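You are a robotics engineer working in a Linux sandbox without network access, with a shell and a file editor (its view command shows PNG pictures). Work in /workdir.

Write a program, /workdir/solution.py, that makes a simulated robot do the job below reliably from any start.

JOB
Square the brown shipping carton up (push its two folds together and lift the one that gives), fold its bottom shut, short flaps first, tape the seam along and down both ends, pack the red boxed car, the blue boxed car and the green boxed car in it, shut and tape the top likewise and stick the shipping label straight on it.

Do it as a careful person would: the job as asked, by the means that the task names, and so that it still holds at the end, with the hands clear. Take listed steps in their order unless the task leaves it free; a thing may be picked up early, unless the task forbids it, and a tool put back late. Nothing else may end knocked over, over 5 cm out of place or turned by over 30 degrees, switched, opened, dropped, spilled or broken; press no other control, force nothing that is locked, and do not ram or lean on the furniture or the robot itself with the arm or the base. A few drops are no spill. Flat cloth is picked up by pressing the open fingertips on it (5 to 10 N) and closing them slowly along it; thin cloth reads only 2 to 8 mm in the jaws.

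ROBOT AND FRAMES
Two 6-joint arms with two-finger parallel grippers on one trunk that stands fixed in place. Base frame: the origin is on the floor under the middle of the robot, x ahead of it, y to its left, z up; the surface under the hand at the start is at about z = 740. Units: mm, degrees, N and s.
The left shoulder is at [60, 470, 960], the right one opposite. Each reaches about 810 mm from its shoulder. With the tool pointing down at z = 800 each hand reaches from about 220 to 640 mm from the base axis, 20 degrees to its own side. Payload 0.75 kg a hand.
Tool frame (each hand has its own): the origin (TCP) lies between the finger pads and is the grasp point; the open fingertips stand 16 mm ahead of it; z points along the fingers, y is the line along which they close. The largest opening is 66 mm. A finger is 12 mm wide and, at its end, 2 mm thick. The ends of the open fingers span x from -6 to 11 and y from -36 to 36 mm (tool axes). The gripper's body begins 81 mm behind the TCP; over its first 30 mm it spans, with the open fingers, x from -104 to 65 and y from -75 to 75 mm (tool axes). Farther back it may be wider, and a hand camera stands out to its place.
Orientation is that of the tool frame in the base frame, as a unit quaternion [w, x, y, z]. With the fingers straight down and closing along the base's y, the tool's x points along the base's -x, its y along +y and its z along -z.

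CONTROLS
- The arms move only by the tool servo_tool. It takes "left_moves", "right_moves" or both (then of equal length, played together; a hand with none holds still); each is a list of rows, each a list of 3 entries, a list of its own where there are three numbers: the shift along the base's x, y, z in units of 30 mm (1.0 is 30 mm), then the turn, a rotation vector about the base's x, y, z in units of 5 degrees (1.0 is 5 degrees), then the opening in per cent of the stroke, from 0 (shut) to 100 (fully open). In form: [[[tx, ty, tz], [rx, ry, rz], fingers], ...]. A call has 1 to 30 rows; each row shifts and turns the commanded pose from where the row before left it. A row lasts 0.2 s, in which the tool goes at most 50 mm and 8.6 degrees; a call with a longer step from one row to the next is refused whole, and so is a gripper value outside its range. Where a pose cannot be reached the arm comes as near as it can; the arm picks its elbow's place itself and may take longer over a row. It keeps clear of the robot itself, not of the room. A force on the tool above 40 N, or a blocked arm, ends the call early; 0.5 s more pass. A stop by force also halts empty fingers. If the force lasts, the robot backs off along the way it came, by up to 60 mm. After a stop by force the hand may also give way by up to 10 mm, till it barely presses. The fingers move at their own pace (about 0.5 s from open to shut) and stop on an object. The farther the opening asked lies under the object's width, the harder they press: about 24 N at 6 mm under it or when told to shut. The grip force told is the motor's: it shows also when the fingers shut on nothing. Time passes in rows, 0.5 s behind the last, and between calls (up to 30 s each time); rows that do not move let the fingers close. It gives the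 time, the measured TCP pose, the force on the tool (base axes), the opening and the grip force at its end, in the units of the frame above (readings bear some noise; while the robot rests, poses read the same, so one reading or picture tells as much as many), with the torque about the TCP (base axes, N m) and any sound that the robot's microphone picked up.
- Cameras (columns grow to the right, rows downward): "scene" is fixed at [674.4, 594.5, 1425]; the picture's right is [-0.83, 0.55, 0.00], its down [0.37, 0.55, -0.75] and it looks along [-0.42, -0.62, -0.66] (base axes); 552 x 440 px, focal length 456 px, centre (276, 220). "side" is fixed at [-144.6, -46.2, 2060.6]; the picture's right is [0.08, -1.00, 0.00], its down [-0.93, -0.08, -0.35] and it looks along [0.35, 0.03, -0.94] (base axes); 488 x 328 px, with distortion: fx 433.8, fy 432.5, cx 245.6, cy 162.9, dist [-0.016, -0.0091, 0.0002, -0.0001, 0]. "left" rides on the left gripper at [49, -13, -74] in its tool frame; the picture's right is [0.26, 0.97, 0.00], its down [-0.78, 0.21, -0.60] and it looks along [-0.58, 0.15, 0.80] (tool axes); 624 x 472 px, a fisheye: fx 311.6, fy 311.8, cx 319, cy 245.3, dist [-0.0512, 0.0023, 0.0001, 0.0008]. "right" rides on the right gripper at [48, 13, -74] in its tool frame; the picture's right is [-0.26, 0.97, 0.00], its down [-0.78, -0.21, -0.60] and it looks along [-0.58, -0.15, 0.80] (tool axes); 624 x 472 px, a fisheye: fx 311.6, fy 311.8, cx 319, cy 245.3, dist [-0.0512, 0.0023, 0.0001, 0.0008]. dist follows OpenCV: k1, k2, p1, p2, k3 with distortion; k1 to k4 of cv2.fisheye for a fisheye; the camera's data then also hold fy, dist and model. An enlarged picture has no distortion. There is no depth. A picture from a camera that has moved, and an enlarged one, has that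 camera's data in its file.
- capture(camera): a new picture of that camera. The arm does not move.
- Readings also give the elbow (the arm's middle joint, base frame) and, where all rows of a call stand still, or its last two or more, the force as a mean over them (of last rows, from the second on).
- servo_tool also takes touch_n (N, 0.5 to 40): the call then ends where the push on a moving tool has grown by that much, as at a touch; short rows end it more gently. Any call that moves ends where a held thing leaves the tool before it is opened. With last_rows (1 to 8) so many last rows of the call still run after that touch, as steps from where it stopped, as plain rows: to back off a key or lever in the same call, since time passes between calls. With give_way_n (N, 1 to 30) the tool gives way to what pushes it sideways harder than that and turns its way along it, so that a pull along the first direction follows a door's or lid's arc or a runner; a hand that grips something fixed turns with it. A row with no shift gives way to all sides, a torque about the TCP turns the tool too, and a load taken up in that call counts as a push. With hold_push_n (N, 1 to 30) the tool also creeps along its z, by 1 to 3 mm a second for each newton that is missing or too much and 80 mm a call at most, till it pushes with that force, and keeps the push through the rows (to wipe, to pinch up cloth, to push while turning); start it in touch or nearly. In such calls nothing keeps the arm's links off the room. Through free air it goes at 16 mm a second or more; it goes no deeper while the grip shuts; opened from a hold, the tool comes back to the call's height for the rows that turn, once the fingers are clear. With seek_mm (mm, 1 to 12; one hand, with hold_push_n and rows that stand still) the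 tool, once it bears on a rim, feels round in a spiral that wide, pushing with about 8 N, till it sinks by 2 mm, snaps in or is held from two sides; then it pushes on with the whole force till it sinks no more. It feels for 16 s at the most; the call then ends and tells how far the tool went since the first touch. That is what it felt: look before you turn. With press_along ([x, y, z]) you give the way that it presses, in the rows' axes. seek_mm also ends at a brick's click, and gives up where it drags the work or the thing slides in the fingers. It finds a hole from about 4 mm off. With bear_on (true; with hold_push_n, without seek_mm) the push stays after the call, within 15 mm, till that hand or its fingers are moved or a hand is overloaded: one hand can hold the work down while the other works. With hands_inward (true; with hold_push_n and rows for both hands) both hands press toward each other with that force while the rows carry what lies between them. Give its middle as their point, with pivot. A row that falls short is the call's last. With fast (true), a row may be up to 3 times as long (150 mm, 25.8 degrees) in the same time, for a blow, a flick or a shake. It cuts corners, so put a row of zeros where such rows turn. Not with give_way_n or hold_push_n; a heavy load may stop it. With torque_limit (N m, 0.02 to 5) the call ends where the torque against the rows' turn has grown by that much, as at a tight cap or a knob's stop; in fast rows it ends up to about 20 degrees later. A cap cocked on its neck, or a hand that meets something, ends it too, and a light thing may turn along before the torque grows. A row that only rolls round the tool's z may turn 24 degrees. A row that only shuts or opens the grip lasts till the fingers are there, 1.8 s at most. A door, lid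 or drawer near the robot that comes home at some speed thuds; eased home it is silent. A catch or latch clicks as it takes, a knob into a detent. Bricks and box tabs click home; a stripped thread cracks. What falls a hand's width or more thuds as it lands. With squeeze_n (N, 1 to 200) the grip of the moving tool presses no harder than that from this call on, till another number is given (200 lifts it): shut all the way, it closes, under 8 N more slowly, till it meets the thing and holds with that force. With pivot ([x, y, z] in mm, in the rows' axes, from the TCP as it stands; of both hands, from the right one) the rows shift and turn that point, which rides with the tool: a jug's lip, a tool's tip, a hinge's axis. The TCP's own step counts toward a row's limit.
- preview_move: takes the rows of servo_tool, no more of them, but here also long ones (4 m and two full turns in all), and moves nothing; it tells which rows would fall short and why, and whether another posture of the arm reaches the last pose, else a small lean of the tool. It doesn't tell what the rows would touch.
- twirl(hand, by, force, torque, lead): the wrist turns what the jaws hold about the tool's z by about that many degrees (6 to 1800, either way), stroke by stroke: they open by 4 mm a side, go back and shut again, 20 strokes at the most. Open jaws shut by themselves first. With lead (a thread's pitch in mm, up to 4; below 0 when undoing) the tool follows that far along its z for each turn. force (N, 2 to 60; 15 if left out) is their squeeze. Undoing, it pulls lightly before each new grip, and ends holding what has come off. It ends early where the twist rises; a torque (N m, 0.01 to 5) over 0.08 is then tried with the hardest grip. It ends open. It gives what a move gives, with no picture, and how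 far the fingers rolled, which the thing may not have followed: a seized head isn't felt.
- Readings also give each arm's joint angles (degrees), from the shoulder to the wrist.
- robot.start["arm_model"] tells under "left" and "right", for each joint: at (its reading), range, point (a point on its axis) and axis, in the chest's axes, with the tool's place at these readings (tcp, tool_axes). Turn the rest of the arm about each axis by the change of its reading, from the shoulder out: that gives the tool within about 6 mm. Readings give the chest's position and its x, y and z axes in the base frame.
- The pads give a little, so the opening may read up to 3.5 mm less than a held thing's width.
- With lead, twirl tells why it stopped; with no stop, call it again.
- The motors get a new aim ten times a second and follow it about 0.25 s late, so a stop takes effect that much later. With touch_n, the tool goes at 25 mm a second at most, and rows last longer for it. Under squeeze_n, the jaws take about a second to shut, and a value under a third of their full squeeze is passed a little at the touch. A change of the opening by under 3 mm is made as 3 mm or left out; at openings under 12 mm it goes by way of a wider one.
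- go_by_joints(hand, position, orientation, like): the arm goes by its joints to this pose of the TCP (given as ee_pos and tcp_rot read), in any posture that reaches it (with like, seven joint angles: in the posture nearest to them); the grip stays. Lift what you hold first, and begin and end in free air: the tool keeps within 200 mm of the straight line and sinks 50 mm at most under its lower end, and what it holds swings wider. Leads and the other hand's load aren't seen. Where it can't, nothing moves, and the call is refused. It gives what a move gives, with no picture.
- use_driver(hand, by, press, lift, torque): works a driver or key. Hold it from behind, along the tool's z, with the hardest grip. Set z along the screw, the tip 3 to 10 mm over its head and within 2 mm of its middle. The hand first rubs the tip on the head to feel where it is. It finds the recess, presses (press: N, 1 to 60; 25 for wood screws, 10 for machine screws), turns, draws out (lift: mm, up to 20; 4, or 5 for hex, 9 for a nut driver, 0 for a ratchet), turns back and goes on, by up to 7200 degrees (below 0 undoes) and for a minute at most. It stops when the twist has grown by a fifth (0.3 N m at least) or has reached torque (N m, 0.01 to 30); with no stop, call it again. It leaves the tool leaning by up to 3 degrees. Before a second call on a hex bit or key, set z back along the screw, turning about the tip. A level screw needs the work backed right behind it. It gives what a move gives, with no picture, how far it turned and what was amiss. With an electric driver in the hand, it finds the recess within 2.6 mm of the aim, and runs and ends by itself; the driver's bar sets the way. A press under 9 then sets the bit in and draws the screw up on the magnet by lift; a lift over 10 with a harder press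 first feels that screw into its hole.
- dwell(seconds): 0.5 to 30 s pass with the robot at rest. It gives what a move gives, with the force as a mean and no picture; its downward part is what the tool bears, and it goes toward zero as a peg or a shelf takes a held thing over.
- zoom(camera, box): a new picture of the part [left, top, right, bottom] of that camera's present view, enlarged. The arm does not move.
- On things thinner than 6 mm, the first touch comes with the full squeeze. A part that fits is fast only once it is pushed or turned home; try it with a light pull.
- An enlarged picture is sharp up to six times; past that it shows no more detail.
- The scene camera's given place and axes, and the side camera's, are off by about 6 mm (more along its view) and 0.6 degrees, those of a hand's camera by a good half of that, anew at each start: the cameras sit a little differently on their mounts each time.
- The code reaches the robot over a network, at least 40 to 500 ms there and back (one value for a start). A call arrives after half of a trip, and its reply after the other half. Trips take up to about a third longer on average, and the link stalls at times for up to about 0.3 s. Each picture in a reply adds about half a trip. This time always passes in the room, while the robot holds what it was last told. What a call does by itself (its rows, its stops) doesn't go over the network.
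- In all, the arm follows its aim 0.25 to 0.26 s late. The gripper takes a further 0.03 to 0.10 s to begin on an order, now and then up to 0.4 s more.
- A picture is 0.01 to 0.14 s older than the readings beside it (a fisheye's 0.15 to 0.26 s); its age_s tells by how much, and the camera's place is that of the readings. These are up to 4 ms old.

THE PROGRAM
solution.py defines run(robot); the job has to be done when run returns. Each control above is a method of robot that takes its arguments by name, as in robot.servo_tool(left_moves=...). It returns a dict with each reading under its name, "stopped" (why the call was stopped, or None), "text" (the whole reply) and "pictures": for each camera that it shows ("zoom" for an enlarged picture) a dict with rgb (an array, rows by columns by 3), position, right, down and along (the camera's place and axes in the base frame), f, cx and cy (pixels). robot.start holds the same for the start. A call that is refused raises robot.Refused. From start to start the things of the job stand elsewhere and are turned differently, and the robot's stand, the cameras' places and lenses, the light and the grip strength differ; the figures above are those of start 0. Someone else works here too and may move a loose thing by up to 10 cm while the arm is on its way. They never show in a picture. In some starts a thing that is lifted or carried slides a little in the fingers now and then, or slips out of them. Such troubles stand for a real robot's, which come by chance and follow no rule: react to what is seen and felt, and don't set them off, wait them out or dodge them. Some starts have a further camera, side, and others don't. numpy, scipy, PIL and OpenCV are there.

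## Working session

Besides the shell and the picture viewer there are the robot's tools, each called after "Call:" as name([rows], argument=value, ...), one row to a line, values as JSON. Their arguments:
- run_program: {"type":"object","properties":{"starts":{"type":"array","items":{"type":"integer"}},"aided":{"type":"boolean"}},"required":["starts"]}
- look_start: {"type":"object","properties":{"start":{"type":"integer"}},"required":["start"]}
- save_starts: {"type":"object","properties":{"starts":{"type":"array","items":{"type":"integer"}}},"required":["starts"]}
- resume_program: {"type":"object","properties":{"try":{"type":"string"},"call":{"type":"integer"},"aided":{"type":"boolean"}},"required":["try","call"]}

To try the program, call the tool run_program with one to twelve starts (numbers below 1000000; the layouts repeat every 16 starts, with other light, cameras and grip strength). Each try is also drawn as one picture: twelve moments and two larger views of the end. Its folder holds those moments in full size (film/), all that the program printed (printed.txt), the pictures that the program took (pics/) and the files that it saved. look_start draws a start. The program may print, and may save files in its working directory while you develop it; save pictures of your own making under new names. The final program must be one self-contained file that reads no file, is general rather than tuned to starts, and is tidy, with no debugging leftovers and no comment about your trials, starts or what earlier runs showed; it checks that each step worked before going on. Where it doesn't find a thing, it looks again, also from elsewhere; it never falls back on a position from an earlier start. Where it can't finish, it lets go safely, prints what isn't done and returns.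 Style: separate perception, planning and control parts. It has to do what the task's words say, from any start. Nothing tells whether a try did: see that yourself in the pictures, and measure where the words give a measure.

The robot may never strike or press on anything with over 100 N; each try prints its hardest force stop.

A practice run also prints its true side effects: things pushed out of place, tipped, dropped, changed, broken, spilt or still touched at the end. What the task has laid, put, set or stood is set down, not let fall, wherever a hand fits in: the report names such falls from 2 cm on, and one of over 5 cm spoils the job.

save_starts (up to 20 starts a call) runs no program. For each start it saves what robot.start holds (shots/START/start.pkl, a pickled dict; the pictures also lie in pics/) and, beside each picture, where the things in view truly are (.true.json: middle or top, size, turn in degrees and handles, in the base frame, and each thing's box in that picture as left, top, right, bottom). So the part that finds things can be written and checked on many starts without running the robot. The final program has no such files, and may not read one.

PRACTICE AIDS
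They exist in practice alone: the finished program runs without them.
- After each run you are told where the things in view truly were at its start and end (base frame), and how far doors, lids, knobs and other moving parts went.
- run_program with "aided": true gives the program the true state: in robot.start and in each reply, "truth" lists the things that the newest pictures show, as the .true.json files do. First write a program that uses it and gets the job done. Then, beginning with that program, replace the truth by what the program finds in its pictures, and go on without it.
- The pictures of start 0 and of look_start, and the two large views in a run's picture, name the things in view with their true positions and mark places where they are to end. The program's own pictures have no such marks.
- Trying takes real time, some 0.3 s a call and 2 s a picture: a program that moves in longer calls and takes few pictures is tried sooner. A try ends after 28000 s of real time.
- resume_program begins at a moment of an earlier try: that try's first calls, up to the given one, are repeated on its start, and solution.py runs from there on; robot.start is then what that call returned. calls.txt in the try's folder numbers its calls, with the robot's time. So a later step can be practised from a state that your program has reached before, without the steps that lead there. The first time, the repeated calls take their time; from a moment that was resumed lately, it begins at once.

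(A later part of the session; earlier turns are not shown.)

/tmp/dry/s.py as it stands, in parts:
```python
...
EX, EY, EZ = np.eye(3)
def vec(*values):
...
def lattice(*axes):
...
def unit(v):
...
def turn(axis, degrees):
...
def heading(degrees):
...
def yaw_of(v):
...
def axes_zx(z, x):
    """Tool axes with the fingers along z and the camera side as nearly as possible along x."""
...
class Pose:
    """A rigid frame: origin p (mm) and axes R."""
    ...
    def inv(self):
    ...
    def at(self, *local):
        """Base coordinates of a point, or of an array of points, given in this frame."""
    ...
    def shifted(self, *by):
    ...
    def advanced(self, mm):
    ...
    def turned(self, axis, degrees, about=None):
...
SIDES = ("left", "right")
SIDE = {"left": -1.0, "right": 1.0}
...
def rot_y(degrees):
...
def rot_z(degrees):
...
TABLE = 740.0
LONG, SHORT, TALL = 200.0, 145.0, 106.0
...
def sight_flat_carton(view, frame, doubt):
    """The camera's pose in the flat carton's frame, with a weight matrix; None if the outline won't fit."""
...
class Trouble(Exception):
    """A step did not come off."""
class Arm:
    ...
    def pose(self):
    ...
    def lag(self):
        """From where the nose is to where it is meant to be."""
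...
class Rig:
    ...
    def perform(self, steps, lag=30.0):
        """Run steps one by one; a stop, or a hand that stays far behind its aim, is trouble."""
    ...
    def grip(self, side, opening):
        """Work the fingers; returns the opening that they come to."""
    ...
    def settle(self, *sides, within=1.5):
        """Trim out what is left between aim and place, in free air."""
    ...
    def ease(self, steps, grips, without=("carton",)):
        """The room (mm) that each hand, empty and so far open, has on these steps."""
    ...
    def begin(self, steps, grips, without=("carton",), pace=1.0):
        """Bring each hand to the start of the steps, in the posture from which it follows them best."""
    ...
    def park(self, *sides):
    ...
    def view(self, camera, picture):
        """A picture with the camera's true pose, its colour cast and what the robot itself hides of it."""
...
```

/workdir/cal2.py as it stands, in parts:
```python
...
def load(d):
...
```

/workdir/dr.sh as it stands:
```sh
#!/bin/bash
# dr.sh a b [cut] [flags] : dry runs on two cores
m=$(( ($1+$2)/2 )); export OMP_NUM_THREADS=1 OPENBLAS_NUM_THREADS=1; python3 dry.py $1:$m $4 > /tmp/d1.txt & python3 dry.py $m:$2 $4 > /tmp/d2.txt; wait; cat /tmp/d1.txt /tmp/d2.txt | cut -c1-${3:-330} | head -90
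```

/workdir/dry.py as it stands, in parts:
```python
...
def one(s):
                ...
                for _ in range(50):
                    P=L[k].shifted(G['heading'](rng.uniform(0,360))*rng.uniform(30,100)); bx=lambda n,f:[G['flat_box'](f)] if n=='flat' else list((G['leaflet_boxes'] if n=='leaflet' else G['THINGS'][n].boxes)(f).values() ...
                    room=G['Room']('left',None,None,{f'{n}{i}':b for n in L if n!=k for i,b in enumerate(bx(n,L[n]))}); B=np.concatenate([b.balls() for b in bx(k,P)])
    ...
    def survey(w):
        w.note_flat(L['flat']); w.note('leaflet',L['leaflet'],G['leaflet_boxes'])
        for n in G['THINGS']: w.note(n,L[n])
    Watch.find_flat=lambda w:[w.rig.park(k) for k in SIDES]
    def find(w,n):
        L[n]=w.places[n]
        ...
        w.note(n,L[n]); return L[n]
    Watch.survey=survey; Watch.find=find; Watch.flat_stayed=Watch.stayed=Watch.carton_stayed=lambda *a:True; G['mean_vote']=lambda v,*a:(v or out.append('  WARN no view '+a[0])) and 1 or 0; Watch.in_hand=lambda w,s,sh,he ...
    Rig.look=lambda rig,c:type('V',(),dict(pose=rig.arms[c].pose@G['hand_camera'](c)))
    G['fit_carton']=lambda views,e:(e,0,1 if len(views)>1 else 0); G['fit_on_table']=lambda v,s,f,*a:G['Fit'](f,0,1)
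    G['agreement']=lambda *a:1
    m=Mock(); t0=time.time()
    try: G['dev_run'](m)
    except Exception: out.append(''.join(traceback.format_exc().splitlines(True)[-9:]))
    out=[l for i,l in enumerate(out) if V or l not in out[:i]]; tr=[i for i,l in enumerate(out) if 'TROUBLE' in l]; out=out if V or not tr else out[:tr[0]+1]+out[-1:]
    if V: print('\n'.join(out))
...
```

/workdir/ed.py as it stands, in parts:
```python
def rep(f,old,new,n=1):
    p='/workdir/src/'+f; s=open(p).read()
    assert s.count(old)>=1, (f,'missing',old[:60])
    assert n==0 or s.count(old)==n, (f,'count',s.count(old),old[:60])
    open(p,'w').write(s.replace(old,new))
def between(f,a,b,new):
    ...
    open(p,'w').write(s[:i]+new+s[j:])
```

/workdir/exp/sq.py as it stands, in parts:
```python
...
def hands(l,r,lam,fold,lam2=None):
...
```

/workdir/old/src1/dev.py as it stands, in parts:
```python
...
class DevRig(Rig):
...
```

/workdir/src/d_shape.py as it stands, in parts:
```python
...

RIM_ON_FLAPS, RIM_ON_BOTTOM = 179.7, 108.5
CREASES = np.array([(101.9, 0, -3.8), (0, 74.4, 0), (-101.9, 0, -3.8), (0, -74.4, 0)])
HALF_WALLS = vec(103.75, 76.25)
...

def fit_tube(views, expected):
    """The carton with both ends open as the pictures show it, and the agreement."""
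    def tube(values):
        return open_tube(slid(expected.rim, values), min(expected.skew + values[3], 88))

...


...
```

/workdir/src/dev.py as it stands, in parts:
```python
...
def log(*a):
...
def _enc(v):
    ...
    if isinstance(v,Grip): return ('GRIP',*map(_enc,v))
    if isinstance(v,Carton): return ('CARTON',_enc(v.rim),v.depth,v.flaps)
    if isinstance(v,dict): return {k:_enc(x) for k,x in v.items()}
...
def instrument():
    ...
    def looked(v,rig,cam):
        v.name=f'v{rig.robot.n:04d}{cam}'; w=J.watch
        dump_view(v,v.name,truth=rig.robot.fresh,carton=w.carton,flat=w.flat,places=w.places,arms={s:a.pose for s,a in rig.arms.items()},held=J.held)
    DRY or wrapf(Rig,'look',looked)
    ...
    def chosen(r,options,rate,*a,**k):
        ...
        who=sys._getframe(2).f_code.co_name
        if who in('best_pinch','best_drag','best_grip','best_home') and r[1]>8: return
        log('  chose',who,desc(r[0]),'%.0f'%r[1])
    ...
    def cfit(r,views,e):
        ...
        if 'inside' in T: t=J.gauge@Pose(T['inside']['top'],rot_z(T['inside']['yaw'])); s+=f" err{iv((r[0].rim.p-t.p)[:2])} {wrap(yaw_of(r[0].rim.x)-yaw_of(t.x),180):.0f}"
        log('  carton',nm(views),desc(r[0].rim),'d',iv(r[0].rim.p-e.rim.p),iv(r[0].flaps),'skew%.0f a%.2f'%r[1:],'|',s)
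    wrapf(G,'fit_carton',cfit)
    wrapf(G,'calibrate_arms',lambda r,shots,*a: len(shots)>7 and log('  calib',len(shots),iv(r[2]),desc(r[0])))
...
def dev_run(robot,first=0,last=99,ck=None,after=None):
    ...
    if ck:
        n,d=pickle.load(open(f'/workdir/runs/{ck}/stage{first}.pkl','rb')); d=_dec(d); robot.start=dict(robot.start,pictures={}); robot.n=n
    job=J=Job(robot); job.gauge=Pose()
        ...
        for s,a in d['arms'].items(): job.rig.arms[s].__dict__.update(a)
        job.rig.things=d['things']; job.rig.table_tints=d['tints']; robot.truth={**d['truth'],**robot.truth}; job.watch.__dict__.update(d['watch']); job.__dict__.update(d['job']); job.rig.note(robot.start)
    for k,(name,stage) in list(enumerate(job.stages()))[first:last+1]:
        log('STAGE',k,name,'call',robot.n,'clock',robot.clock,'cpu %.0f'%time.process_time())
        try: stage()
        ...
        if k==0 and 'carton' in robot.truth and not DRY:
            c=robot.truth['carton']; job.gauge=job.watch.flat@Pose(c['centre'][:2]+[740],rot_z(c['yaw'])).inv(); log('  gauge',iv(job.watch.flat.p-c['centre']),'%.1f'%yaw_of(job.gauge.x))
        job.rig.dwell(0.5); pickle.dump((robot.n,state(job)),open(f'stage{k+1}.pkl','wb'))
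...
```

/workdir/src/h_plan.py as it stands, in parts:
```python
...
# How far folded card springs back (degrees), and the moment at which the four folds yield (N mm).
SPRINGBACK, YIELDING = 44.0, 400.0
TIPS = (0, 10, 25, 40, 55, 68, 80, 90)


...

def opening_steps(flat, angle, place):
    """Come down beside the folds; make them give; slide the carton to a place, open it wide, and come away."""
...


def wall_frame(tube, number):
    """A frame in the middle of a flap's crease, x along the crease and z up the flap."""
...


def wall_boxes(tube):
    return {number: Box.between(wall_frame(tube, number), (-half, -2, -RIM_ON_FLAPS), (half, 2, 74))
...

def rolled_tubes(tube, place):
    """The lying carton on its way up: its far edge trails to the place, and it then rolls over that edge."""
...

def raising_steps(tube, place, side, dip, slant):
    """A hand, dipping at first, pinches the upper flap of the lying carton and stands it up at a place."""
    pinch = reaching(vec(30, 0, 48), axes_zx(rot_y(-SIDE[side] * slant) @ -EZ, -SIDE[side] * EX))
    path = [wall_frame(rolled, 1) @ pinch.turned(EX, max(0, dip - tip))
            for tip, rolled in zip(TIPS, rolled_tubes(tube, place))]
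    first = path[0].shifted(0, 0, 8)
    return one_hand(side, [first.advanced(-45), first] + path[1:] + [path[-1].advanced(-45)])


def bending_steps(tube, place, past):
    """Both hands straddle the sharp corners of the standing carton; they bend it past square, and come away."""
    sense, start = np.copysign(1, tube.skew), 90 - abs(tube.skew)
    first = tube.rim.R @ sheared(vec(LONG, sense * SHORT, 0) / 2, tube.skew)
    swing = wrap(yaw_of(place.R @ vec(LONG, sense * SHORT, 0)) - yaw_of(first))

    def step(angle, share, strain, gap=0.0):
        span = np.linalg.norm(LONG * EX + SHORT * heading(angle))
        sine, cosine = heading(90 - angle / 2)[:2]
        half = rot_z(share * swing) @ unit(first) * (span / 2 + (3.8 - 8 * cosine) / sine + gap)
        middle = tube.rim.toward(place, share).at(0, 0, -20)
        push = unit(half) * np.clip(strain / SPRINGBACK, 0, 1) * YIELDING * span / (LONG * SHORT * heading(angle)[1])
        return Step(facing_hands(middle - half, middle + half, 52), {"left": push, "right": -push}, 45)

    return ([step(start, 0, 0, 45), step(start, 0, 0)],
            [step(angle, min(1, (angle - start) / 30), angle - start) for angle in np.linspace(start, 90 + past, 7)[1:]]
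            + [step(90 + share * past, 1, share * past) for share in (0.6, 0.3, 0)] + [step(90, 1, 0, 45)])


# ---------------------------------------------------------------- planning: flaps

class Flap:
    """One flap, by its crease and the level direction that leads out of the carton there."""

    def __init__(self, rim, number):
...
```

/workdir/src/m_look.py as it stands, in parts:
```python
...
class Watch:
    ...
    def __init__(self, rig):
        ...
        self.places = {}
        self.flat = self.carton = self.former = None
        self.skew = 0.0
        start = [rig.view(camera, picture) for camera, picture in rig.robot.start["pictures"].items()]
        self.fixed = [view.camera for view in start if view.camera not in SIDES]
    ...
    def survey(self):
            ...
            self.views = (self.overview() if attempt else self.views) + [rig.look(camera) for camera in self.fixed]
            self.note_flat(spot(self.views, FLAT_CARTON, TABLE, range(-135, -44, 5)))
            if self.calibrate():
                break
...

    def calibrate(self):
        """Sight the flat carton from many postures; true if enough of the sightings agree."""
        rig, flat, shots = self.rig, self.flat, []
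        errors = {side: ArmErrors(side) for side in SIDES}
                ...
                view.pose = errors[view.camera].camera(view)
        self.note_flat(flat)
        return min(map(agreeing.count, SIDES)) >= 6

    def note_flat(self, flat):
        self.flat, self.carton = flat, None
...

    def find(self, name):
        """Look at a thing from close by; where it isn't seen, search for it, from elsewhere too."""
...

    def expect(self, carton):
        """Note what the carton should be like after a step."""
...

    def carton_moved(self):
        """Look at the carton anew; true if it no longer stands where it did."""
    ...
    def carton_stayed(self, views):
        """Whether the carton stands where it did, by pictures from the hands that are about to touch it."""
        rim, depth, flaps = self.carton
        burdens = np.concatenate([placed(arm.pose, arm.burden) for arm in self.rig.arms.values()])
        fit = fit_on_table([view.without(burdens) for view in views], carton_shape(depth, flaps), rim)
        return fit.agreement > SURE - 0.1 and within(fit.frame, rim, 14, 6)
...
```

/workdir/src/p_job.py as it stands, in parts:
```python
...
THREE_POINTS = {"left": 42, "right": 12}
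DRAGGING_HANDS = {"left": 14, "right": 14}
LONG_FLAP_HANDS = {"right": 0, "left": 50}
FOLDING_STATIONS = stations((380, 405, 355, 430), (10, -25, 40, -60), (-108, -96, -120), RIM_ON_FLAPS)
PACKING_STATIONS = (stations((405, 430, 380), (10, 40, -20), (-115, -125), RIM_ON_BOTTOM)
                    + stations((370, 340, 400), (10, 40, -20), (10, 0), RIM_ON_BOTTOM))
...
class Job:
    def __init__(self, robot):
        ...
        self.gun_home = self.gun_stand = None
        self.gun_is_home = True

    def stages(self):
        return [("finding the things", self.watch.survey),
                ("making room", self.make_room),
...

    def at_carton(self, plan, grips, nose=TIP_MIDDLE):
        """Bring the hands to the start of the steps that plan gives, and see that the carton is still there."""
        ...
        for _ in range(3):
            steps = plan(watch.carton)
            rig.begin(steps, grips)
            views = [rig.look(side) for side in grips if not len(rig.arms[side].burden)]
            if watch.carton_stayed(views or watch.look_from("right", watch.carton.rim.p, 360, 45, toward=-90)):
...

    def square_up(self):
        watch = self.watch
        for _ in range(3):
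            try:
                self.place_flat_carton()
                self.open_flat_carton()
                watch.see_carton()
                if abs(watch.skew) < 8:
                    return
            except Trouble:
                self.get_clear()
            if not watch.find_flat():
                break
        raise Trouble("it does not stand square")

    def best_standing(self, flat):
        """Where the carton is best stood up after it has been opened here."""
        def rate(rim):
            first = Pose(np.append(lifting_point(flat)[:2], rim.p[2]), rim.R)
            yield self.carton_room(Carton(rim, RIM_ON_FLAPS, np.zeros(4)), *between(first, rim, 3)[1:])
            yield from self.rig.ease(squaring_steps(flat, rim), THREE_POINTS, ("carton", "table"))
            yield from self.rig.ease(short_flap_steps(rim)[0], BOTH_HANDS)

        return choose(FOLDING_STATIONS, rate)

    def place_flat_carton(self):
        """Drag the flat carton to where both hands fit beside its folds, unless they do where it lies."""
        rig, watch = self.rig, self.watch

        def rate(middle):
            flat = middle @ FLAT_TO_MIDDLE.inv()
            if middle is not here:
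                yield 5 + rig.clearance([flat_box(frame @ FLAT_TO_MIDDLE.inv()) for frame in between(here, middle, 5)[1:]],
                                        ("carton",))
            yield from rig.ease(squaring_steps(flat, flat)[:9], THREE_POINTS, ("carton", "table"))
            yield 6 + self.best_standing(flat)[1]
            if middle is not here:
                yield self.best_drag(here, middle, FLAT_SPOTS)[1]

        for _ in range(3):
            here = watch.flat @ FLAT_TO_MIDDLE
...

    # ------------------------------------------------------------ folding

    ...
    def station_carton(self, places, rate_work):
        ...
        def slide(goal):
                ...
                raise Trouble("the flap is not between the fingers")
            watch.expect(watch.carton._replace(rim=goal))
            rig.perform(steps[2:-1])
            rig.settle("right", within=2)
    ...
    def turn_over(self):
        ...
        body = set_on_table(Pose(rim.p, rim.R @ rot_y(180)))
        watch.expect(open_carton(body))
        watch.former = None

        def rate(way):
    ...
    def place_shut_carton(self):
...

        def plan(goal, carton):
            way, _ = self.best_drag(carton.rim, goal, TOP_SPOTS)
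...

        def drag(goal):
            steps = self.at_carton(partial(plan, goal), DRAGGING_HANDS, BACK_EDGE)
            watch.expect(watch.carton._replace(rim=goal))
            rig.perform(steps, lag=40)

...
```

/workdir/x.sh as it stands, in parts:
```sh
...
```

```bash
cd /workdir && cat > /tmp/e.py <<'EOF'
from ed import *
between('h_plan.py','def opening_steps(','def wall_frame(','''def feeling_steps(flat):
    """Come down beside the flat carton's folds till the fingertips bear on the table."""
    over, near, on = (beside_folds(flat, 0, 6, lift) for lift in (50, 25, 0))
    return [Step(over), Step(near), Step(on, None, 30), Step(on, {side: -6 * EZ for side in SIDES})]


def opening_steps(flat, angle, place):
    """Come to the folds and make them give; slide the carton to a place, open it wide, and come away."""
    return ([Step(beside_folds(flat, angle, 6), SLACK), Step(beside_folds(flat, angle, -2), None, 15)]
            + pushing_folds(flat, [(angle, 11, FOLD_LEAN)] + [stroke for stroke in GIVING if stroke[0] > angle]),
            pushing_folds(place, OPENING) + [Step(beside_folds(place, 45, 12, lift), SLACK) for lift in (8, 60)])


def lifted(steps, lifts):
    return [step._replace(hands={side: pose.shifted(0, 0, lifts[side]) for side, pose in step.hands.items()})
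            for step in steps]


''')
between('h_plan.py','def raising_steps(','# ---------------------------------------------------------------- planning: flaps','''def raising_steps(tube, place, side, dip, slant):
    """A hand that dips toward the lying carton hooks its upper flap, pinches it and stands the carton up at a place."""
    pinch = reaching(vec(30, 0, 42), axes_zx(rot_y(-SIDE[side] * slant) @ -EZ, -SIDE[side] * EX))
    hook = wall_frame(tube, 1) @ pinch.turned(EX, dip, about=74 * EZ).shifted(turn(EX, dip) @ EY * -20)
    path = [wall_frame(rolled, 1) @ pinch.turned(EX, max(0, dip - tip), about=np.zeros(3))
            for tip, rolled in zip(TIPS, rolled_tubes(tube, place))]
    return one_hand(side, [hook.advanced(-50), hook] + path + [path[-1].advanced(-50)])


def bending_steps(tube, past):
    """Both hands straddle the sharp corners of the standing carton; they bend it past square, and come away."""
    start, middle = 90 - abs(tube.skew), tube.rim.at(0, 0, -20)
    diagonal = unit(tube.rim.R @ sheared(vec(LONG, np.copysign(SHORT, tube.skew), 0) / 2, tube.skew))

    def step(angle, strain, gap=0.0):
        span = np.linalg.norm(LONG * EX + SHORT * heading(angle))
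        sine, cosine = heading(90 - angle / 2)[:2]
        half = diagonal * (span / 2 + (3.8 - 8 * cosine) / sine + gap)
        push = diagonal * np.clip(strain / SPRINGBACK, 0, 1) * YIELDING * span / (LONG * SHORT * heading(angle)[1])
        return Step(facing_hands(middle - half, middle + half, 52), {"left": push, "right": -push}, 45)

    return ([step(start, 0, 45), step(start, 0)],
            [step(angle, angle - start) for angle in np.linspace(start, 90 + past, 7)[1:]]
            + [step(90 + share * past, share * past) for share in (0.6, 0.3, 0)] + [step(90, 0, 45)])


def squared(tube):
    """The standing carton once it has been bent square along its longer diagonal."""
    corner = vec(LONG, np.copysign(SHORT, tube.skew), 0) / 2
    return tube._replace(rim=tube.rim.turned(EZ, yaw_of(sheared(corner, tube.skew)) - yaw_of(corner)), skew=0.0)


''')
between('h_plan.py','def wall_boxes(','def rolled_tubes(','')
rep('h_plan.py','SPRINGBACK, YIELDING = 44.0, 400.0\n','SPRINGBACK, YIELDING = 44.0, 400.0\nRAISINGS = [((side, dip, slant), dip / 4 + slant / 10) for side in SIDES for dip in (35, 45, 55) for slant in (10, 25)]\n')

rep('d_shape.py','def fit_tube(','''def best_shift(views, carton):
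    """The carton, shifted by rough steps to where the pictures support it best."""
    shape = carton_shape(*carton[1:])
    rims = [carton.rim.shifted(by) for by in lattice(range(-100, 101, 50), range(-100, 101, 50), [0])]
    return carton._replace(rim=max(rims, key=lambda rim: support(views, shape, rim)))


def sighted_flat(views, tube):
    """The flat carton, placed finely by its edges; None unless two pictures show them."""
    rough = lowest_wall(tube)
    sightings = [(sighting, view.pose) for view in views for sighting in [sight_flat_carton(view, rough, 15)] if sighting]
    return lying_tube(place_flat_carton(sightings, rough), FLAT_ANGLE) if len(sightings) > 1 else None


def fit_tube(''')
rep('d_shape.py','RIM_ON_FLAPS, RIM_ON_BOTTOM = 179.7, 108.5\n','RIM_ON_FLAPS, RIM_ON_BOTTOM, FLAT_ANGLE = 179.7, 108.5, 2.0\n')
rep('d_shape.py','min(expected.skew + values[3], 88)','min(expected.skew + values[3], 90 - FLAT_ANGLE)')

rep('m_look.py','''        self.flat = self.carton = self.former = None
        self.skew = 0.0
''','''        self.carton = self.former = None
        self.square = False
''')
rep('m_look.py','''            self.note_flat(spot(self.views, FLAT_CARTON, TABLE, range(-135, -44, 5)))
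            if self.calibrate():''','''            if self.calibrate(spot(self.views, FLAT_CARTON, TABLE, range(-135, -44, 5))):''')
rep('m_look.py','def calibrate(self):','def calibrate(self, flat):')
rep('m_look.py','rig, flat, shots = self.rig, self.flat, []','rig, shots = self.rig, []')
rep('m_look.py','        self.note_flat(flat)\n        return min','        self.know(lying_tube(flat, FLAT_ANGLE))\n        return min')
between('m_look.py','    def note_flat(','    def find(self, name)','')
between('m_look.py','    def expect(','    def carton_moved(','''    def know(self, carton):
        self.former, self.carton = None, carton
        self.rig.things["carton"] = carton_box(carton)

    def expect(self, carton):
        """Note what the carton should be like after a step, and what it is like if the step fails."""
        former = self.carton
        self.know(carton)
        if not within(former.rim, carton.rim, 20, 10) or abs(former.skew - carton.skew) > 15:
            self.former = former

    def see_carton(self):
        """Look at the carton from two sides, and from more where that leaves doubt."""
        sides, views = [side for side, arm in self.rig.arms.items() if not len(arm.burden)], []
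        for _ in range(3):
            for side in (sides * 2)[:2]:
                views += self.look_from(side, self.carton.rim.at(0, 0, -40), 340, 52, views)
            for guess in filter(None, (self.carton, self.former)):
                carton, agreement = (fit_carton if self.square else fit_tube)(views, best_shift(views, guess))
                if carton.skew > 81:
                    carton = sighted_flat(views, carton)
                if carton and agreement > SURE + 0.1:
                    self.know(carton)
                    self.views = views
                    return
        raise Trouble("the carton is not found as expected")

''')
rep('m_look.py','''        rim, depth, flaps = self.carton
''','''        rim, *build = self.carton
''')
rep('m_look.py','carton_shape(depth, flaps), rim)','carton_shape(*build), rim)')

rep('p_job.py','''        watch.expect(open_carton(body))
        watch.former = None
''','''        watch.know(open_carton(body))
''')
rep('p_job.py','PACKING_STATIONS = (','RAISING_STATIONS = stations((380, 355, 405, 330), (10, -25, 45, -60), (-92, -80, -104), RIM_ON_FLAPS)\nPACKING_STATIONS = (')
between('p_job.py','    def square_up(self):','    # ------------------------------------------------------------ folding','''    def square_up(self):
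        """Open the flat carton, stand it up and bend it square; each look tells what is still to do."""
        watch = self.watch
        for _ in range(10):
            tube = watch.carton
            if tube.rim.z[2] > 0.9 and abs(tube.skew) < 5:
                watch.square = True
                return
            try:
                if tube.rim.z[2] > 0.9:
                    self.bend_square()
                elif tube.skew < 55 and self.best_raising(tube)[1] > 0:
                    self.stand_up()
                elif tube.skew < 81 or not self.drag_flat_carton():
                    self.open_carton()
            except Trouble:
                self.get_clear()
            watch.see_carton()
            if tube.rim.z[2] > 0.9 and abs(watch.carton.skew) < 20:
                self.springback += watch.carton.skew * np.sign(tube.skew)
        raise Trouble("it does not stand square")

    def best_standing(self, tube):
        """Where the lying carton is best stood up."""
        def rate(rim):
            standing = tube._replace(rim=rim)
            yield min(self.carton_room(each, each.rim) for each in (standing, squared(standing)))
            yield from self.rig.ease(sum(bending_steps(standing, SPRINGBACK), []), STRADDLING_HANDS)
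            yield 6 + min(self.rig.ease(short_flap_steps(squared(standing).rim)[0], BOTH_HANDS))

        middle = lowest_wall(tube) @ FLAT_TO_MIDDLE
        return choose([(rim, cost + abs(rim.p[1] - middle.p[1]) / 40) for rim, cost in RAISING_STATIONS], rate)[0]

    def best_raising(self, tube, place=None):
        """The place, the hand, and its dip and slant for standing the lying carton up."""
        place = place or self.best_standing(tube) or RAISING_STATIONS[0][0]
        return choose([((place, *way), cost) for way, cost in RAISINGS],
                      lambda way: self.rig.ease(raising_steps(tube, *way), {way[1]: HOOKING}))

    def rate_opening(self, flat, angle, place, standing):
        steps = feeling_steps(flat) + sum(opening_steps(flat, angle, place), [])
        yield from self.rig.ease(steps, THREE_POINTS, ("carton", "table"))
        yield self.best_raising(lying_tube(place, 90 - SPRINGBACK), standing)[1]

    def drag_flat_carton(self):
        """Drag the flat carton to where it is best opened and stood up; false if it lies well already."""
        rig, watch = self.rig, self.watch
        here = lowest_wall(watch.carton) @ FLAT_TO_MIDDLE
        standing = self.best_standing(lying_tube(lowest_wall(watch.carton), 90 - SPRINGBACK))

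        def flat_at(middle):
            return lying_tube(middle @ FLAT_TO_MIDDLE.inv(), FLAT_ANGLE)

        def rate(middle):
            flat = middle @ FLAT_TO_MIDDLE.inv()
            if middle is not here:
                yield 8 + self.carton_room(watch.carton, *[flat_at(frame).rim for frame in between(here, middle, 5)[1:]])
            yield from self.rate_opening(flat, FLAT_ANGLE, flat, standing)
            if middle is not here:
                yield self.best_drag(here, middle, FLAT_SPOTS)[1]

        places = stations(range(385, 480, 22), range(-110, 101, 30), range(-106, -73, 8), here.p[2] - TABLE, here)
        goal, _ = choose([(place, 6 + 6 * self.drags + cost / 2) for place, cost in places] + [(here, 0)], rate, 14)
        if goal in (None, here):
            return False
        self.drags += 1
        steps = self.at_carton(lambda tube: self.dragging(lowest_wall(tube) @ FLAT_TO_MIDDLE, goal, FLAT_SPOTS),
                               DRAGGING_HANDS, BACK_EDGE)
        watch.expect(flat_at(goal))
        rig.perform(steps, lag=40)
        return True

    def open_carton(self):
        """Push the lying carton's folds together and lift the one that gives; it springs back to half open."""
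        rig, watch = self.rig, self.watch
        steps = self.at_carton(lambda tube: feeling_steps(lowest_wall(tube)), THREE_POINTS, CAMERA_EDGE)
        flat, angle = lowest_wall(watch.carton), 90 - watch.carton.skew
        standing = self.best_standing(lying_tube(flat, 90 - SPRINGBACK))
        places = stations((410, 440), (0, 50, 100), (-92, -82), 0, flat)
        place, _ = choose([(place, 10 + cost) for place, cost in places] + [(flat, 0)],
                          lambda place: self.rate_opening(flat, angle, place, standing), 8)
        if place is None:
            raise Trouble("it is out of reach")
        rig.perform(steps[:2])
        rig.settle(*SIDES, within=1)
        rig.perform(steps[2:])
        lifts = {side: -arm.lag()[2] for side, arm in rig.arms.items()}
        if max(lifts.values()) > 6.5:
            raise Trouble("a hand came down on it")
        giving, opening = (lifted(steps, lifts) for steps in opening_steps(flat, angle, place))
        rig.perform(giving[:1])
        rig.settle(*SIDES, within=0.6)
        rig.perform(giving[1:], lag=22)
        if (rig.left.lag() - rig.right.lag()) @ unit(rig.right.tip - rig.left.tip) > 9:
            rig.perform(giving[::-1])
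            raise Trouble("its folds do not give")
        watch.expect(lying_tube(place, 90 - SPRINGBACK))
        rig.perform(opening)

    def stand_up(self):
        rig, watch = self.rig, self.watch
        way, _ = self.best_raising(watch.carton)
        place, side, *_ = way
        steps = self.at_carton(lambda tube: raising_steps(tube, *way), {side: HOOKING})
        rig.perform(steps[1:2], lag=12)
        rig.arms[side].grip = 0
        rig.perform(steps[2:6])
        if not 0.5 < rig.arms[side].opening < 8:
            raise Trouble("the flap is not between the fingers")
        watch.expect(watch.carton._replace(rim=place))
        rig.perform(steps[6:-1])
        rig.grip(side, 40)
        rig.perform(steps[-1:])

    def bend_square(self):
        rig, watch = self.rig, self.watch
        past = np.clip(self.springback, 25, 56)
        self.at_carton(lambda tube: sum(bending_steps(tube, past), []), STRADDLING_HANDS, CAMERA_EDGE)
        straddling, bending = bending_steps(watch.carton, past)
        rig.perform(straddling, lag=14)
        rig.move(grips={side: 16 for side in SIDES}, rest=1)
        watch.expect(squared(watch.carton))
        rig.perform(bending)

''')
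rep('p_job.py','''DRAGGING_HANDS = {"left": 14, "right": 14}
''','''DRAGGING_HANDS = {"left": 14, "right": 14}
STRADDLING_HANDS = {"left": 36, "right": 36}
HOOKING = 56
''')
rep('p_job.py','''        self.gun_is_home = True

''','''        self.gun_is_home = True
        self.drags, self.springback = 0, SPRINGBACK

''')
rep('p_job.py','''    def at_carton(self, plan''','''    def dragging(self, start, goal, spots):
        way, _ = self.best_drag(start, goal, spots)
        if way is None:
            raise Trouble("it is out of reach")
        return dragging_steps(start, goal, *way)

    def at_carton(self, plan''')
between('p_job.py','        def plan(goal, carton):','            watch.expect(watch.carton._replace(rim=goal))\n            rig.perform(steps, lag=40)','''        def drag(goal):
            steps = self.at_carton(lambda carton: self.dragging(carton.rim.advanced(2), goal.advanced(2), TOP_SPOTS),
                                   DRAGGING_HANDS, BACK_EDGE)
''')
rep('p_job.py','self.open_carton()','self.push_folds()')
rep('p_job.py','def open_carton(self)','def push_folds(self)')

rep('dev.py',"_enc(v.rim),v.depth,v.flaps)","_enc(v.rim),v.depth,v.flaps,v.skew)")
rep('dev.py',"carton=w.carton,flat=w.flat,","carton=w.carton,")
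rep('dev.py',"'skew%.0f a%.2f'%r[1:],'|',s)\n    wrapf(G,'fit_carton',cfit)","'skew%.0f a%.2f'%(r[0].skew,r[1]),'|',s)\n    wrapf(G,'fit_carton',cfit); wrapf(G,'fit_tube',cfit)")
rep('dev.py',"job.gauge=job.watch.flat@Pose(c['centre'][:2]+[740],rot_z(c['yaw'])).inv(); log('  gauge',iv(job.watch.flat.p-c['centre'])","fl=lowest_wall(job.watch.carton); job.gauge=fl@Pose(c['centre'][:2]+[740],rot_z(c['yaw'])).inv(); log('  gauge',iv(fl.p-c['centre'])")
rep('dev.py',"job.__dict__.update(d['job']); job.rig.note(robot.start)","job.__dict__.update(d['job']); job.rig.note(robot.start)\n        if job.watch.carton is None: job.watch.know(lying_tube(job.watch.flat,FLAT_ANGLE))\n        if first>2: job.watch.square=True")
rep('dev.py',"('best_pinch','best_drag','best_grip','best_home') and","('best_pinch','best_drag','best_grip','best_home','best_standing') and")
rep('../dry.py',"[G['flat_box'](f)]","[G['carton_box'](G['lying_tube'](f,2))]")
rep('../dry.py',"w.note_flat(L['flat'])","w.know(G['lying_tube'](L['flat'],2))")
rep('../dry.py',"    Watch.find_flat=lambda w:[w.rig.park(k) for k in SIDES]\n","")
rep('../dry.py',"Watch.flat_stayed=Watch.stayed","Watch.stayed")
rep('../dry.py',"G['fit_carton']=lambda views,e:(e,0,1 if len(views)>1 else 0);","G['fit_tube']=G['fit_carton']=lambda views,e:(e,1 if len(views)>1 else 0); G['best_shift']=G['sighted_flat']=lambda v,e:e;")
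rep('../dry.py',"G['dev_run'](m)","G['dev_run'](m,0,int(os.environ.get('LAST',99)))")
EOF
PYTHONPATH=. python3 /tmp/e.py; grep -n "\.flat\b\|watch.skew\|flat_box" src/*.py | head; python3 - <<'EOF'
from tl import *
t=lying_tube(Pose((400,0,740),rot_z(-90)),2); b=carton_box(t); print(b.frame.p,b.half, lowest_wall(t).p)
t=lying_tube(Pose((400,0,740),rot_z(-90)),46); b=carton_box(t); print(b.frame.p,b.half, lowest_wall(t).p)
for p in track(raising_steps(t,Pose((380,-45,919.7),rot_z(-92)),'right',45,10),'right'): print(p.at(TIP_MIDDLE).round(),p.z.round(2))
print(wall_frame(t,1).at(30,0,74))
EOF
time LAST=2 python3 dry.py 1 -v | cut -c1-200 | head -40
```

```text
src/dev.py:162:        if job.watch.carton is None: job.watch.know(lying_tube(job.watch.flat,FLAT_ANGLE))
[399.5 -72.5 746.3] [177.7   7.8 126.8] [400.   0. 740.]
[399.5 -50.4 795.9] [155.6  57.4 126.8] [400.   0. 740.]
[275. -79. 876.] [ 0.7  0.2 -0.7]
[309. -71. 841.] [ 0.7  0.2 -0.7]
[317. -71. 880.] [ 0.7  0.2 -0.7]
[319. -70. 909.] [ 0.7  0.2 -0.7]
[300. -68. 945.] [ 0.7  0.2 -0.7]
[289. -66. 969.] [ 0.7  0.2 -0.7]
[289. -63. 985.] [ 0.6  0.2 -0.8]
[345. -63. 987.] [ 0.4  0.2 -0.9]
[396. -63. 977.] [ 0.2  0.2 -1. ]
[436. -63. 962.] [ 0.   0.2 -1. ]
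[ 436.  -72. 1011.] [ 0.   0.2 -1. ]
[272.7 -70.7 850. ]
STAGE 0 finding the things call 0 clock 0 cpu 1
    ! 1 dwell  ['heard: rip']
STAGE 1 making room call 1 clock 0 cpu 1
    ! 2 servo_tool  ['heard: rip']
    ! 3 servo_tool  ['heard: rip']
    ! 4 servo_tool  ['heard: rip']
    ! 5 servo_tool  ['heard: rip']
    ! 6 servo_tool  ['heard: rip']
  chose make_room (365,-335,740)-50 20
    ! 7 servo_tool  ['heard: rip']
    ! 8 servo_tool  ['heard: rip']
    ! 9 servo_tool  ['heard: rip']
    ! 10 servo_tool  ['heard: rip']
   grip right 0 22.0
    ! 11 servo_tool  ['heard: rip']
    ! 12 servo_tool  ['heard: rip']
    ! 13 servo_tool  ['heard: rip']
    ! 14 servo_tool  ['heard: rip']
    ! 15 servo_tool  ['heard: rip']
    ! 16 dwell  ['heard: rip']
STAGE 2 squaring the carton up call 16 clock 38 cpu 4
  chose drag_flat_carton (407,-20,749)-106 14
    ! 17 servo_tool  ['heard: rip']
    ! 18 servo_tool  ['heard: rip']
    ! 19 servo_tool  ['heard: rip']
    ! 20 servo_tool  ['heard: rip']
    ! 21 servo_tool  ['heard: rip']
    ! 22 servo_tool  ['heard: rip']
    ! 23 servo_tool  ['heard: rip']
    ! 24 servo_tool  ['heard: rip']
    ! 25 servo_tool  ['heard: rip']
    ! 26 servo_tool  ['heard: rip']
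    ! 27 servo_tool  ['heard: rip']
    ! 28 servo_tool  ['heard: rip']
    ! 29 servo_tool  ['heard: rip']
    ! 30 servo_tool  ['heard: rip']
    ! 31 servo_tool  ['heard: rip']
  chose drag_flat_carton (407,-20,749)-106 14
  tight push_folds left 0 1 table step2.0 (32,42,89,21,47,91)
  tight push_folds right 0 0 table step2.0 (39,26,123,27,20,121)
real	0m11.625s
user	0m11.716s
sys	0m0.113s
```

```bash
cd /workdir && cat > /tmp/e.py <<'EOF'
from ed import *
rep('p_job.py','''            steps = plan(watch.carton)
            rig.begin(steps, grips)
''','''            steps = plan(watch.carton)
            rig.begin(steps, grips, ("carton", "table"))
''')
rep('p_job.py','''        steps = plan(watch.carton)
        rig.begin(steps, grips)
''','''        steps = plan(watch.carton)
        rig.begin(steps, grips, ("carton", "table"))
''')
rep('../dry.py',"if V else","if V else",0) if 0 else None
EOF
PYTHONPATH=. python3 /tmp/e.py; sed -i "s/out=\[l for i,l in enumerate(out) if V or l not in out\[:i\]\]/out=[l for i,l in enumerate(out) if (V or l not in out[:i]) and not l.startswith('    !')]/" dry.py; time LAST=3 ./dr.sh 0 16 300 -c
```

```text
0 227s cpu18 (295,-335,740)-70:4 (407,40,749)-98:-1 [[105.:-40.:::0.]:10]:5 (407,40,749)-98:4 (417,112,740)-98:4 [(380,10,920)-92:right:55:25]:20 (380,10,920)-109:20 
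   rated make_room (295,-335,740)-70 32 24 23 4 
   tight set_down right 4 2 feeder label step0.5 (58,20,123,-30,63,-32) 
   rated drag_flat_carton (407,40,749)-98 -1 3 4 20 5 
   rated best_drag [[105. -40.   0.] 10] 29 5 
   tight drag_flat_carton right 5 6 joint step9.0 (54,35,89,2,47,172) 
   rated drag_flat_carton (407,40,749)-98 4 5 20 
   tight push_folds left 5 5 blue car box step2.0 (27,33,106,25,38,89) 
   tight push_folds right 5 5 feeder label step2.0 (42,32,109,22,29,122) 
   rated push_folds (417,112,740)-98 4 5 20
1 226s cpu13 (365,-335,740)-50:20 (407,-20,749)-106:14 (427,50,740)-106:8 [(380,10,920)-92:right:55:10]:20 (380,10,920)-109:20
2 226s cpu13 (365,-335,740)-50:20 (407,70,749)-82:13 (407,70,749)-82:14 (397,142,740)-82:8 [(380,10,920)-92:left:55:25]:20 (380,10,920)-109:20
3 200s cpu15 (380,-399,740)-74:20 (385,-50,749)-82:11 (385,-50,749)-82:12 (375,22,740)-82:8 [(380,-25,920)-92:right:55:25]:13 (380,-25,920)-109:20
4 224s cpu11 (400,-335,740)-50:20 (385,10,749)-106:14 (405,80,740)-106:8 [(380,10,920)-92:right:55:10]:17 (380,10,920)-109:20
5 194s cpu18 (376,-446,740)-80:20 (451,-50,749)-106:-5 (451,-50,749)-106:-4 (471,20,740)-106:-4 [(380,-60,920)-92:right:35:10]:20 (380,-60,920)-109:20 
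   rated drag_flat_carton (451,-50,749)-106 10 -5 23 20 20 
   rated drag_flat_carton (451,-50,749)-106 -4 24 20 
   tight push_folds left 2 2 blue car box step2.0 (32,50,71,19,55,96) 
   rated push_folds (471,20,740)-106 -4 24 20 
   WARN push_folds left blue car box 2 
   WARN push_folds left green car box -0
6 223s cpu13 (365,-335,740)-50:20 (385,-20,749)-90:10 (385,-20,749)-90:11 (385,52,740)-90:8 [(380,10,920)-92:left:55:25]:11 (380,10,920)-109:20
7 196s cpu10 (299,-399,740)-68:5 (451,-80,749)-98:14 (461,-8,740)-98:8 [(380,-25,920)-92:right:35:10]:20 (380,-25,920)-109:20
8 228s cpu14 (365,-335,740)-50:20 (429,-50,749)-106:-0 (429,-50,749)-106:6 (449,20,740)-106:7 [(380,10,920)-92:right:45:10]:20 (380,10,920)-109:20 
   rated drag_flat_carton (429,-50,749)-106 -0 6 11 20 20
9 224s cpu20 (365,-335,740)-50:20 (429,-20,749)-90:1 (429,52,740)-90:2 [(380,10,920)-92:left:45:25]:20 (380,10,920)-109:20 
   rated drag_flat_carton (429,-20,749)-90 36 1 10 20 20 
   rated drag_flat_carton (429,-20,749)-90 1 11 20 
   rated push_folds (429,52,740)-90 2 11 20 
   WARN push_folds left blue car box 2
10 228s cpu15 (365,-335,740)-50:19 (473,-20,749)-106:7 (473,-20,749)-106:8 (493,50,740)-106:8 [(380,10,920)-92:right:35:10]:20 (380,10,920)-109:20
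11 224s cpu14 (365,-335,740)-50:20 (473,-50,749)-82:14 (463,22,740)-82:8 [(380,10,920)-92:left:35:25]:20 (380,10,920)-109:20
12 201s cpu10 (365,-370,740)-30:7 (365,-77,749)-97:10 (374,-5,740)-97:8 [(355,-25,920)-92:right:55:10]:9 (355,-25,920)-109:20
13 220s cpu12 (365,-335,740)-50:20 (429,100,749)-106:8 (429,100,749)-106:9 (449,170,740)-106:8 [(380,45,920)-92:right:45:25]:20 (380,45,920)-109:20
14 196s cpu12 (293,-317,740)-73:4 (385,10,749)-90:9 (385,10,749)-90:11 (385,82,740)-90:8 [(380,10,920)-92:right:55:25]:11 (380,10,920)-109:20 
   rated make_room (293,-317,740)-73 112 76 4 7
15 223s cpu14 (435,-335,740)-110:20 (473,10,749)-106:9 (493,80,740)-106:8 [(380,10,920)-92:right:35:10]:20 (380,10,920)-109:20
real	1m53.784s
user	3m44.039s
sys	0m0.252s
```

```bash
cd /workdir && cat > /tmp/e.py <<'EOF'
from ed import *
rep('dev.py',"""        n,d=pickle.load(open(f'/workdir/runs/{ck}/stage{first}.pkl','rb')); d=_dec(d);""","""        import glob; C=[pickle.load(open(f,'rb')) for c in ck.split(',') for f in glob.glob(f'/workdir/runs/{c}*/stage{first}.pkl')]
        n,d=min(C,key=lambda c:sum(np.abs(c[1]['arms'][s]['reading'][1]-robot.start[s+'_ee_pos']).sum() for s in SIDES)); d=_dec(d);""")
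EOF
PYTHONPATH=. python3 /tmp/e.py; ./x.sh 2 2 093 "FILM=lambda who,n: who in('stand_up','bend_square') or who=='push_folds' and n>7"; tail -3 solution.py
```

```text
    return job
FILM=lambda who,n: who in('stand_up','bend_square') or who=='push_folds' and n>7
def run(robot): dev_run(robot,2,2,ck='093')
```

Call:
resume_program(try="093_start3", call=68, aided=true)

```text
start 3: the program ran to its end; ended at 345 s after 138 calls; force stops 0; side effects: none; picture: runs/100_start3/film.png
truly, at the start (base frame, mm): red boxed car middle [436.0, 219.0, 761.0], turned -98.0 degrees; brown shipping carton inside top [392.0, 34.0, 816.0], turned -105.0 degrees; blue boxed car middle [334.0, 365.0, 761.0], turned 173.0 degrees; green boxed car middle [546.0, 235.0, 761.0], turned -79.0 degrees; shipping label middle [598.0, -407.0, 815.0], turned -60.0 degrees; brown shipping carton back bottom flap middle [313.0, -95.0, 751.0], turned to 0.0 degrees (shut 90.0, open 0.0); brown shipping carton right bottom flap middle [309.0, -122.0, 744.0], turned to -0.0 degrees (shut 90.0, open 0.0); brown shipping carton back wall middle [399.0, -119.0, 751.0], turned to 178.0 degrees (shut 90.0, open 0.0); brown shipping carton right wall middle [392.0, -145.0, 744.0], turned to 2.0 degrees (shut 90.0, open 0.0); brown shipping carton back top flap middle [486.0, -143.0, 751.0], turned to 0.0 degrees (shut 90.0, open 0.0); brown shipping carton right top flap middle [475.0, -168.0, 744.0], turned to -0.0 degrees (shut 90.0, open 0.0); brown shipping carton left bottom flap middle [362.0, 71.0, 748.0], turned to 0.0 degrees (shut 90.0, open 0.0); brown shipping carton front bottom flap middle [351.0, 45.0, 742.0], turned to 0.0 degrees (shut 90.0, open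 0.0); brown shipping carton left wall middle [445.0, 48.0, 748.0], turned to 2.0 degrees (shut 90.0, open 0.0); brown shipping carton front top flap middle [525.0, -3.0, 742.0], turned to 0.0 degrees (shut 90.0, open 0.0); brown shipping carton left top flap middle [528.0, 25.0, 748.0], turned to 0.0 degrees (shut 90.0, open 0.0)
truly, at the end (base frame, mm): brown shipping carton middle [362.0, 49.0, 866.0], turned -62.0 degrees; red boxed car middle [432.0, 228.0, 761.0], turned -100.0 degrees; brown shipping carton inside top [428.0, 84.0, 914.0], turned -62.0 degrees; blue boxed car middle [334.0, 365.0, 761.0], turned 173.0 degrees; green boxed car middle [546.0, 235.0, 761.0], turned -79.0 degrees; shipping label middle [598.0, -407.0, 815.0], turned -60.0 degrees; brown shipping carton left bottom flap middle [375.0, 95.0, 953.0], turned to 1.4 degrees (shut 90.0, open 0.0); brown shipping carton right bottom flap middle [467.0, -84.0, 953.0], turned to 0.0 degrees (shut 90.0, open 0.0); brown shipping carton front bottom flap middle [362.0, 48.0, 957.0], turned to -0.8 degrees (shut 90.0, open 0.0); brown shipping carton back bottom flap middle [486.0, -35.0, 956.0], turned to -8.9 degrees (shut 90.0, open 0.0); brown shipping carton left wall middle [375.0, 95.0, 866.0], turned to 24.5 degrees (shut 90.0, open 0.0); brown shipping carton right wall middle [467.0, -84.0, 866.0], turned to 24.5 degrees (shut 90.0, open 0.0); brown shipping carton back wall middle [481.0, -37.0, 866.0], turned to 155.5 degrees (shut 90.0, open 0.0); brown shipping carton left top flap middle [376.0, 96.0, 780.0], turned to -1.1 degrees (shut 90.0, open 0.0); brown shipping carton front top flap middle [363.0, 49.0, 776.0], turned to 1.1 degrees (shut 90.0, open 0.0); brown shipping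 carton right top flap middle [468.0, -84.0, 780.0], turned to 1.2 degrees (shut 90.0, open 0.0)
truly, parts that move: brown shipping carton back bottom flap turns from 90 (shut) to 0 (open) degrees: 0 at the start, -24.1 to 0.1 on the way, -8.9 at the end; brown shipping carton right bottom flap turns from 90 (shut) to 0 (open) degrees: -0 at the start, -0 to 0.1 on the way, 0 at the end; brown shipping carton back wall turns from 90 (shut) to 0 (open) degrees: 178 at the start, 85.9 to 178 on the way, 155.5 at the end; brown shipping carton right wall turns from 90 (shut) to 0 (open) degrees: 2 at the start, 2 to 94.1 on the way, 24.5 at the end; brown shipping carton back top flap turns from 90 (shut) to 0 (open) degrees: 0 at the start, -1.2 to 0 on the way, -0.9 at the end; brown shipping carton right top flap turns from 90 (shut) to 0 (open) degrees: -0 at the start, -0 to 1.2 on the way, 1.2 at the end; brown shipping carton left bottom flap turns from 90 (shut) to 0 (open) degrees: 0 at the start, 0 to 2.2 on the way, 1.4 at the end; brown shipping carton front bottom flap turns from 90 (shut) to 0 (open) degrees: 0 at the start, -0.8 to 0.3 on the way, -0.8 at the end
```

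```bash
cd /workdir && cut -c1-260 runs/100_start3/log.txt | head -90; ls runs/100_start3/f*.png | wc -l
```

```text
STAGE 2 squaring the carton up call 68 clock 146.7 cpu 1
  chose drag_flat_carton (385,-50,749)-82 9
  fit carton_stayed card 0074l,0075r (373,-36,746)-105 d [-0.3  0.7  0.5] a0.86 
   do drag_flat_carton 2286 #85 (0,0,1)/(1,2,0) (-1,1,-5)/(1,0,-4) (-1,1,-4)/(1,0,-4) (2,-1,-2)/(-1,0,-5) (0,1,-1)/(-9,3,-5) (2,2,-2)/(-9,3,-5) (4,3,-2)/(-8,2,-5) (2,3,-2)/(-6,2,-5) (0,2,-3)/(-5,1,-5) (0,1,1)/(0,0,1)
  carton 0087l,0089r (334,-56,746)-80 d (2,1,0) (0,0,0,0) skew88 a0.87 | lw=2 err(4,-70) 0
  chose drag_flat_carton (388,-51,749)-81 12
  fit carton_stayed card 0095l,0096r (335,-57,746)-80 d [-0.8  1.8  0.6] a0.50 
  chose push_folds (376,21,740)-81 8
   do push_folds 2300 #98 (-1,1,-1)/(-1,1,-1) (-1,0,-2)/(0,1,0)
   do push_folds 2302 #103 (-1,-1,-1)/(1,-2,-2) (-1,-1,-1)/(1,-2,-2)
   do push_folds 2307 #104 (-1,0,-1)/(2,-1,-1)
   do push_folds 2309 #113 (1,-4,0)/(0,2,1) (0,0,-1)/(-2,1,0) (0,1,0)/(-3,2,0) (0,2,0)/(-3,2,-1) (0,1,0)/(-2,2,-1) (0,1,0)/(-3,2,-1)
   do push_folds 2314 #121 (0,1,0)/(-2,2,-1) (0,1,0)/(-1,0,-3) (0,1,-1)/(-2,-1,-2) (-1,1,-1)/(1,-3,-2) (0,1,0)/(-1,-2,-3) (-1,-1,0)/(-1,0,-2) (1,-1,1)/(1,0,-1) (1,0,0)/(-1,1,2)
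  carton 0123l,0125r (332,-42,791)-80 d (0,-5,-5) (0,0,0,0) skew50 a0.86 | lw=39.6 err(1,-55) 1
  chose best_raising [(380,-25,920)-92 right 55 25] 8
  chose best_raising [(380,-25,920)-92 right 55 25] 8
  fit carton_stayed card 0131r (336,-42,791)-81 d [ 4.  -0.3 -1.6] a0.71 
   do stand_up 2321 #132 (0,-1,1)
   do stand_up 2323 #136 (-1,1,0) (0,0,0) (1,1,0) (1,0,3)
   do stand_up 2327 #140 (1,0,2) (1,0,-1) (-2,1,-5) (-4,1,-13)
   grip right 40 40.3
   do stand_up 2329 #142 (1,0,1)
  carton 0144l,0146r (430,6,920)-62 d (0,31,0) (0,0,0,0) skew62 a0.66 | bbf=-8.9 ftf=1.1 lbf=1.4 ltf=-1.1 lw=24.5 rtf=1.2 err(-5,-75) 1
  TROUBLE 146 it is out of reach @ square_up:2227 bend_square:2334 at_carton:2128 begin:1732
  carton 0150l,0152r (431,6,920)-61 d (1,0,0) (0,0,0,0) skew63 a0.58 | bbf=-8.9 ftf=1.1 lbf=1.4 ltf=-1.1 lw=24.5 rtf=1.2 err(-4,-76) 1
  TROUBLE 152 it is out of reach @ square_up:2227 bend_square:2334 at_carton:2128 begin:1732
  carton 0156l,0158r (431,6,920)-62 d (0,-1,0) (0,0,0,0) skew63 a0.59 | bbf=-8.9 ftf=1.1 lbf=1.4 ltf=-1.1 lw=24.5 rtf=1.2 err(-4,-76) 1
  TROUBLE 158 it is out of reach @ square_up:2227 bend_square:2334 at_carton:2128 begin:1732
  carton 0162l,0164r (431,6,920)-62 d (0,0,0) (0,0,0,0) skew63 a0.59 | bbf=-8.9 ftf=1.1 lbf=1.4 ltf=-1.1 lw=24.5 rtf=1.2 err(-5,-76) 1
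  TROUBLE 164 it is out of reach @ square_up:2227 bend_square:2334 at_carton:2128 begin:1732
  carton 0168l,0170r (432,4,920)-62 d (1,-2,0) (0,0,0,0) skew63 a0.61 | bbf=-8.9 ftf=1.1 lbf=1.4 ltf=-1.1 lw=24.5 rtf=1.2 err(-3,-78) 1
  TROUBLE 170 it is out of reach @ square_up:2227 bend_square:2334 at_carton:2128 begin:1732
  carton 0174l,0176r (431,5,920)-62 d (-1,1,0) (0,0,0,0) skew62 a0.61 | bbf=-8.9 ftf=1.1 lbf=1.4 ltf=-1.1 lw=24.5 rtf=1.2 err(-5,-77) 1
  TROUBLE 176 it is out of reach @ square_up:2227 bend_square:2334 at_carton:2128 begin:1732
  carton 0180l,0182r (431,5,920)-62 d (0,0,0) (0,0,0,0) skew63 a0.60 | bbf=-8.9 ftf=1.1 lbf=1.4 ltf=-1.1 lw=24.5 rtf=1.2 err(-4,-77) 1
  TROUBLE 182 it is out of reach @ square_up:2227 bend_square:2334 at_carton:2128 begin:1732
  carton 0186l,0188r (431,6,920)-62 d (0,1,0) (0,0,0,0) skew63 a0.62 | bbf=-8.9 ftf=1.1 lbf=1.4 ltf=-1.1 lw=24.5 rtf=1.2 err(-5,-76) 1
  TROUBLE 188 it does not stand square @ _run_module_as_main:203 _run_code:88 <module>:74 run:2905 square_up:2237
GAVE UP Trouble('it does not stand square')
19
```

```bash
cd /workdir && python3 mont.py m.png 5 330 runs/100_start3/f0[3-9]scene.png runs/100_start3/f1*scene.png
```

```text
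(no output)
```

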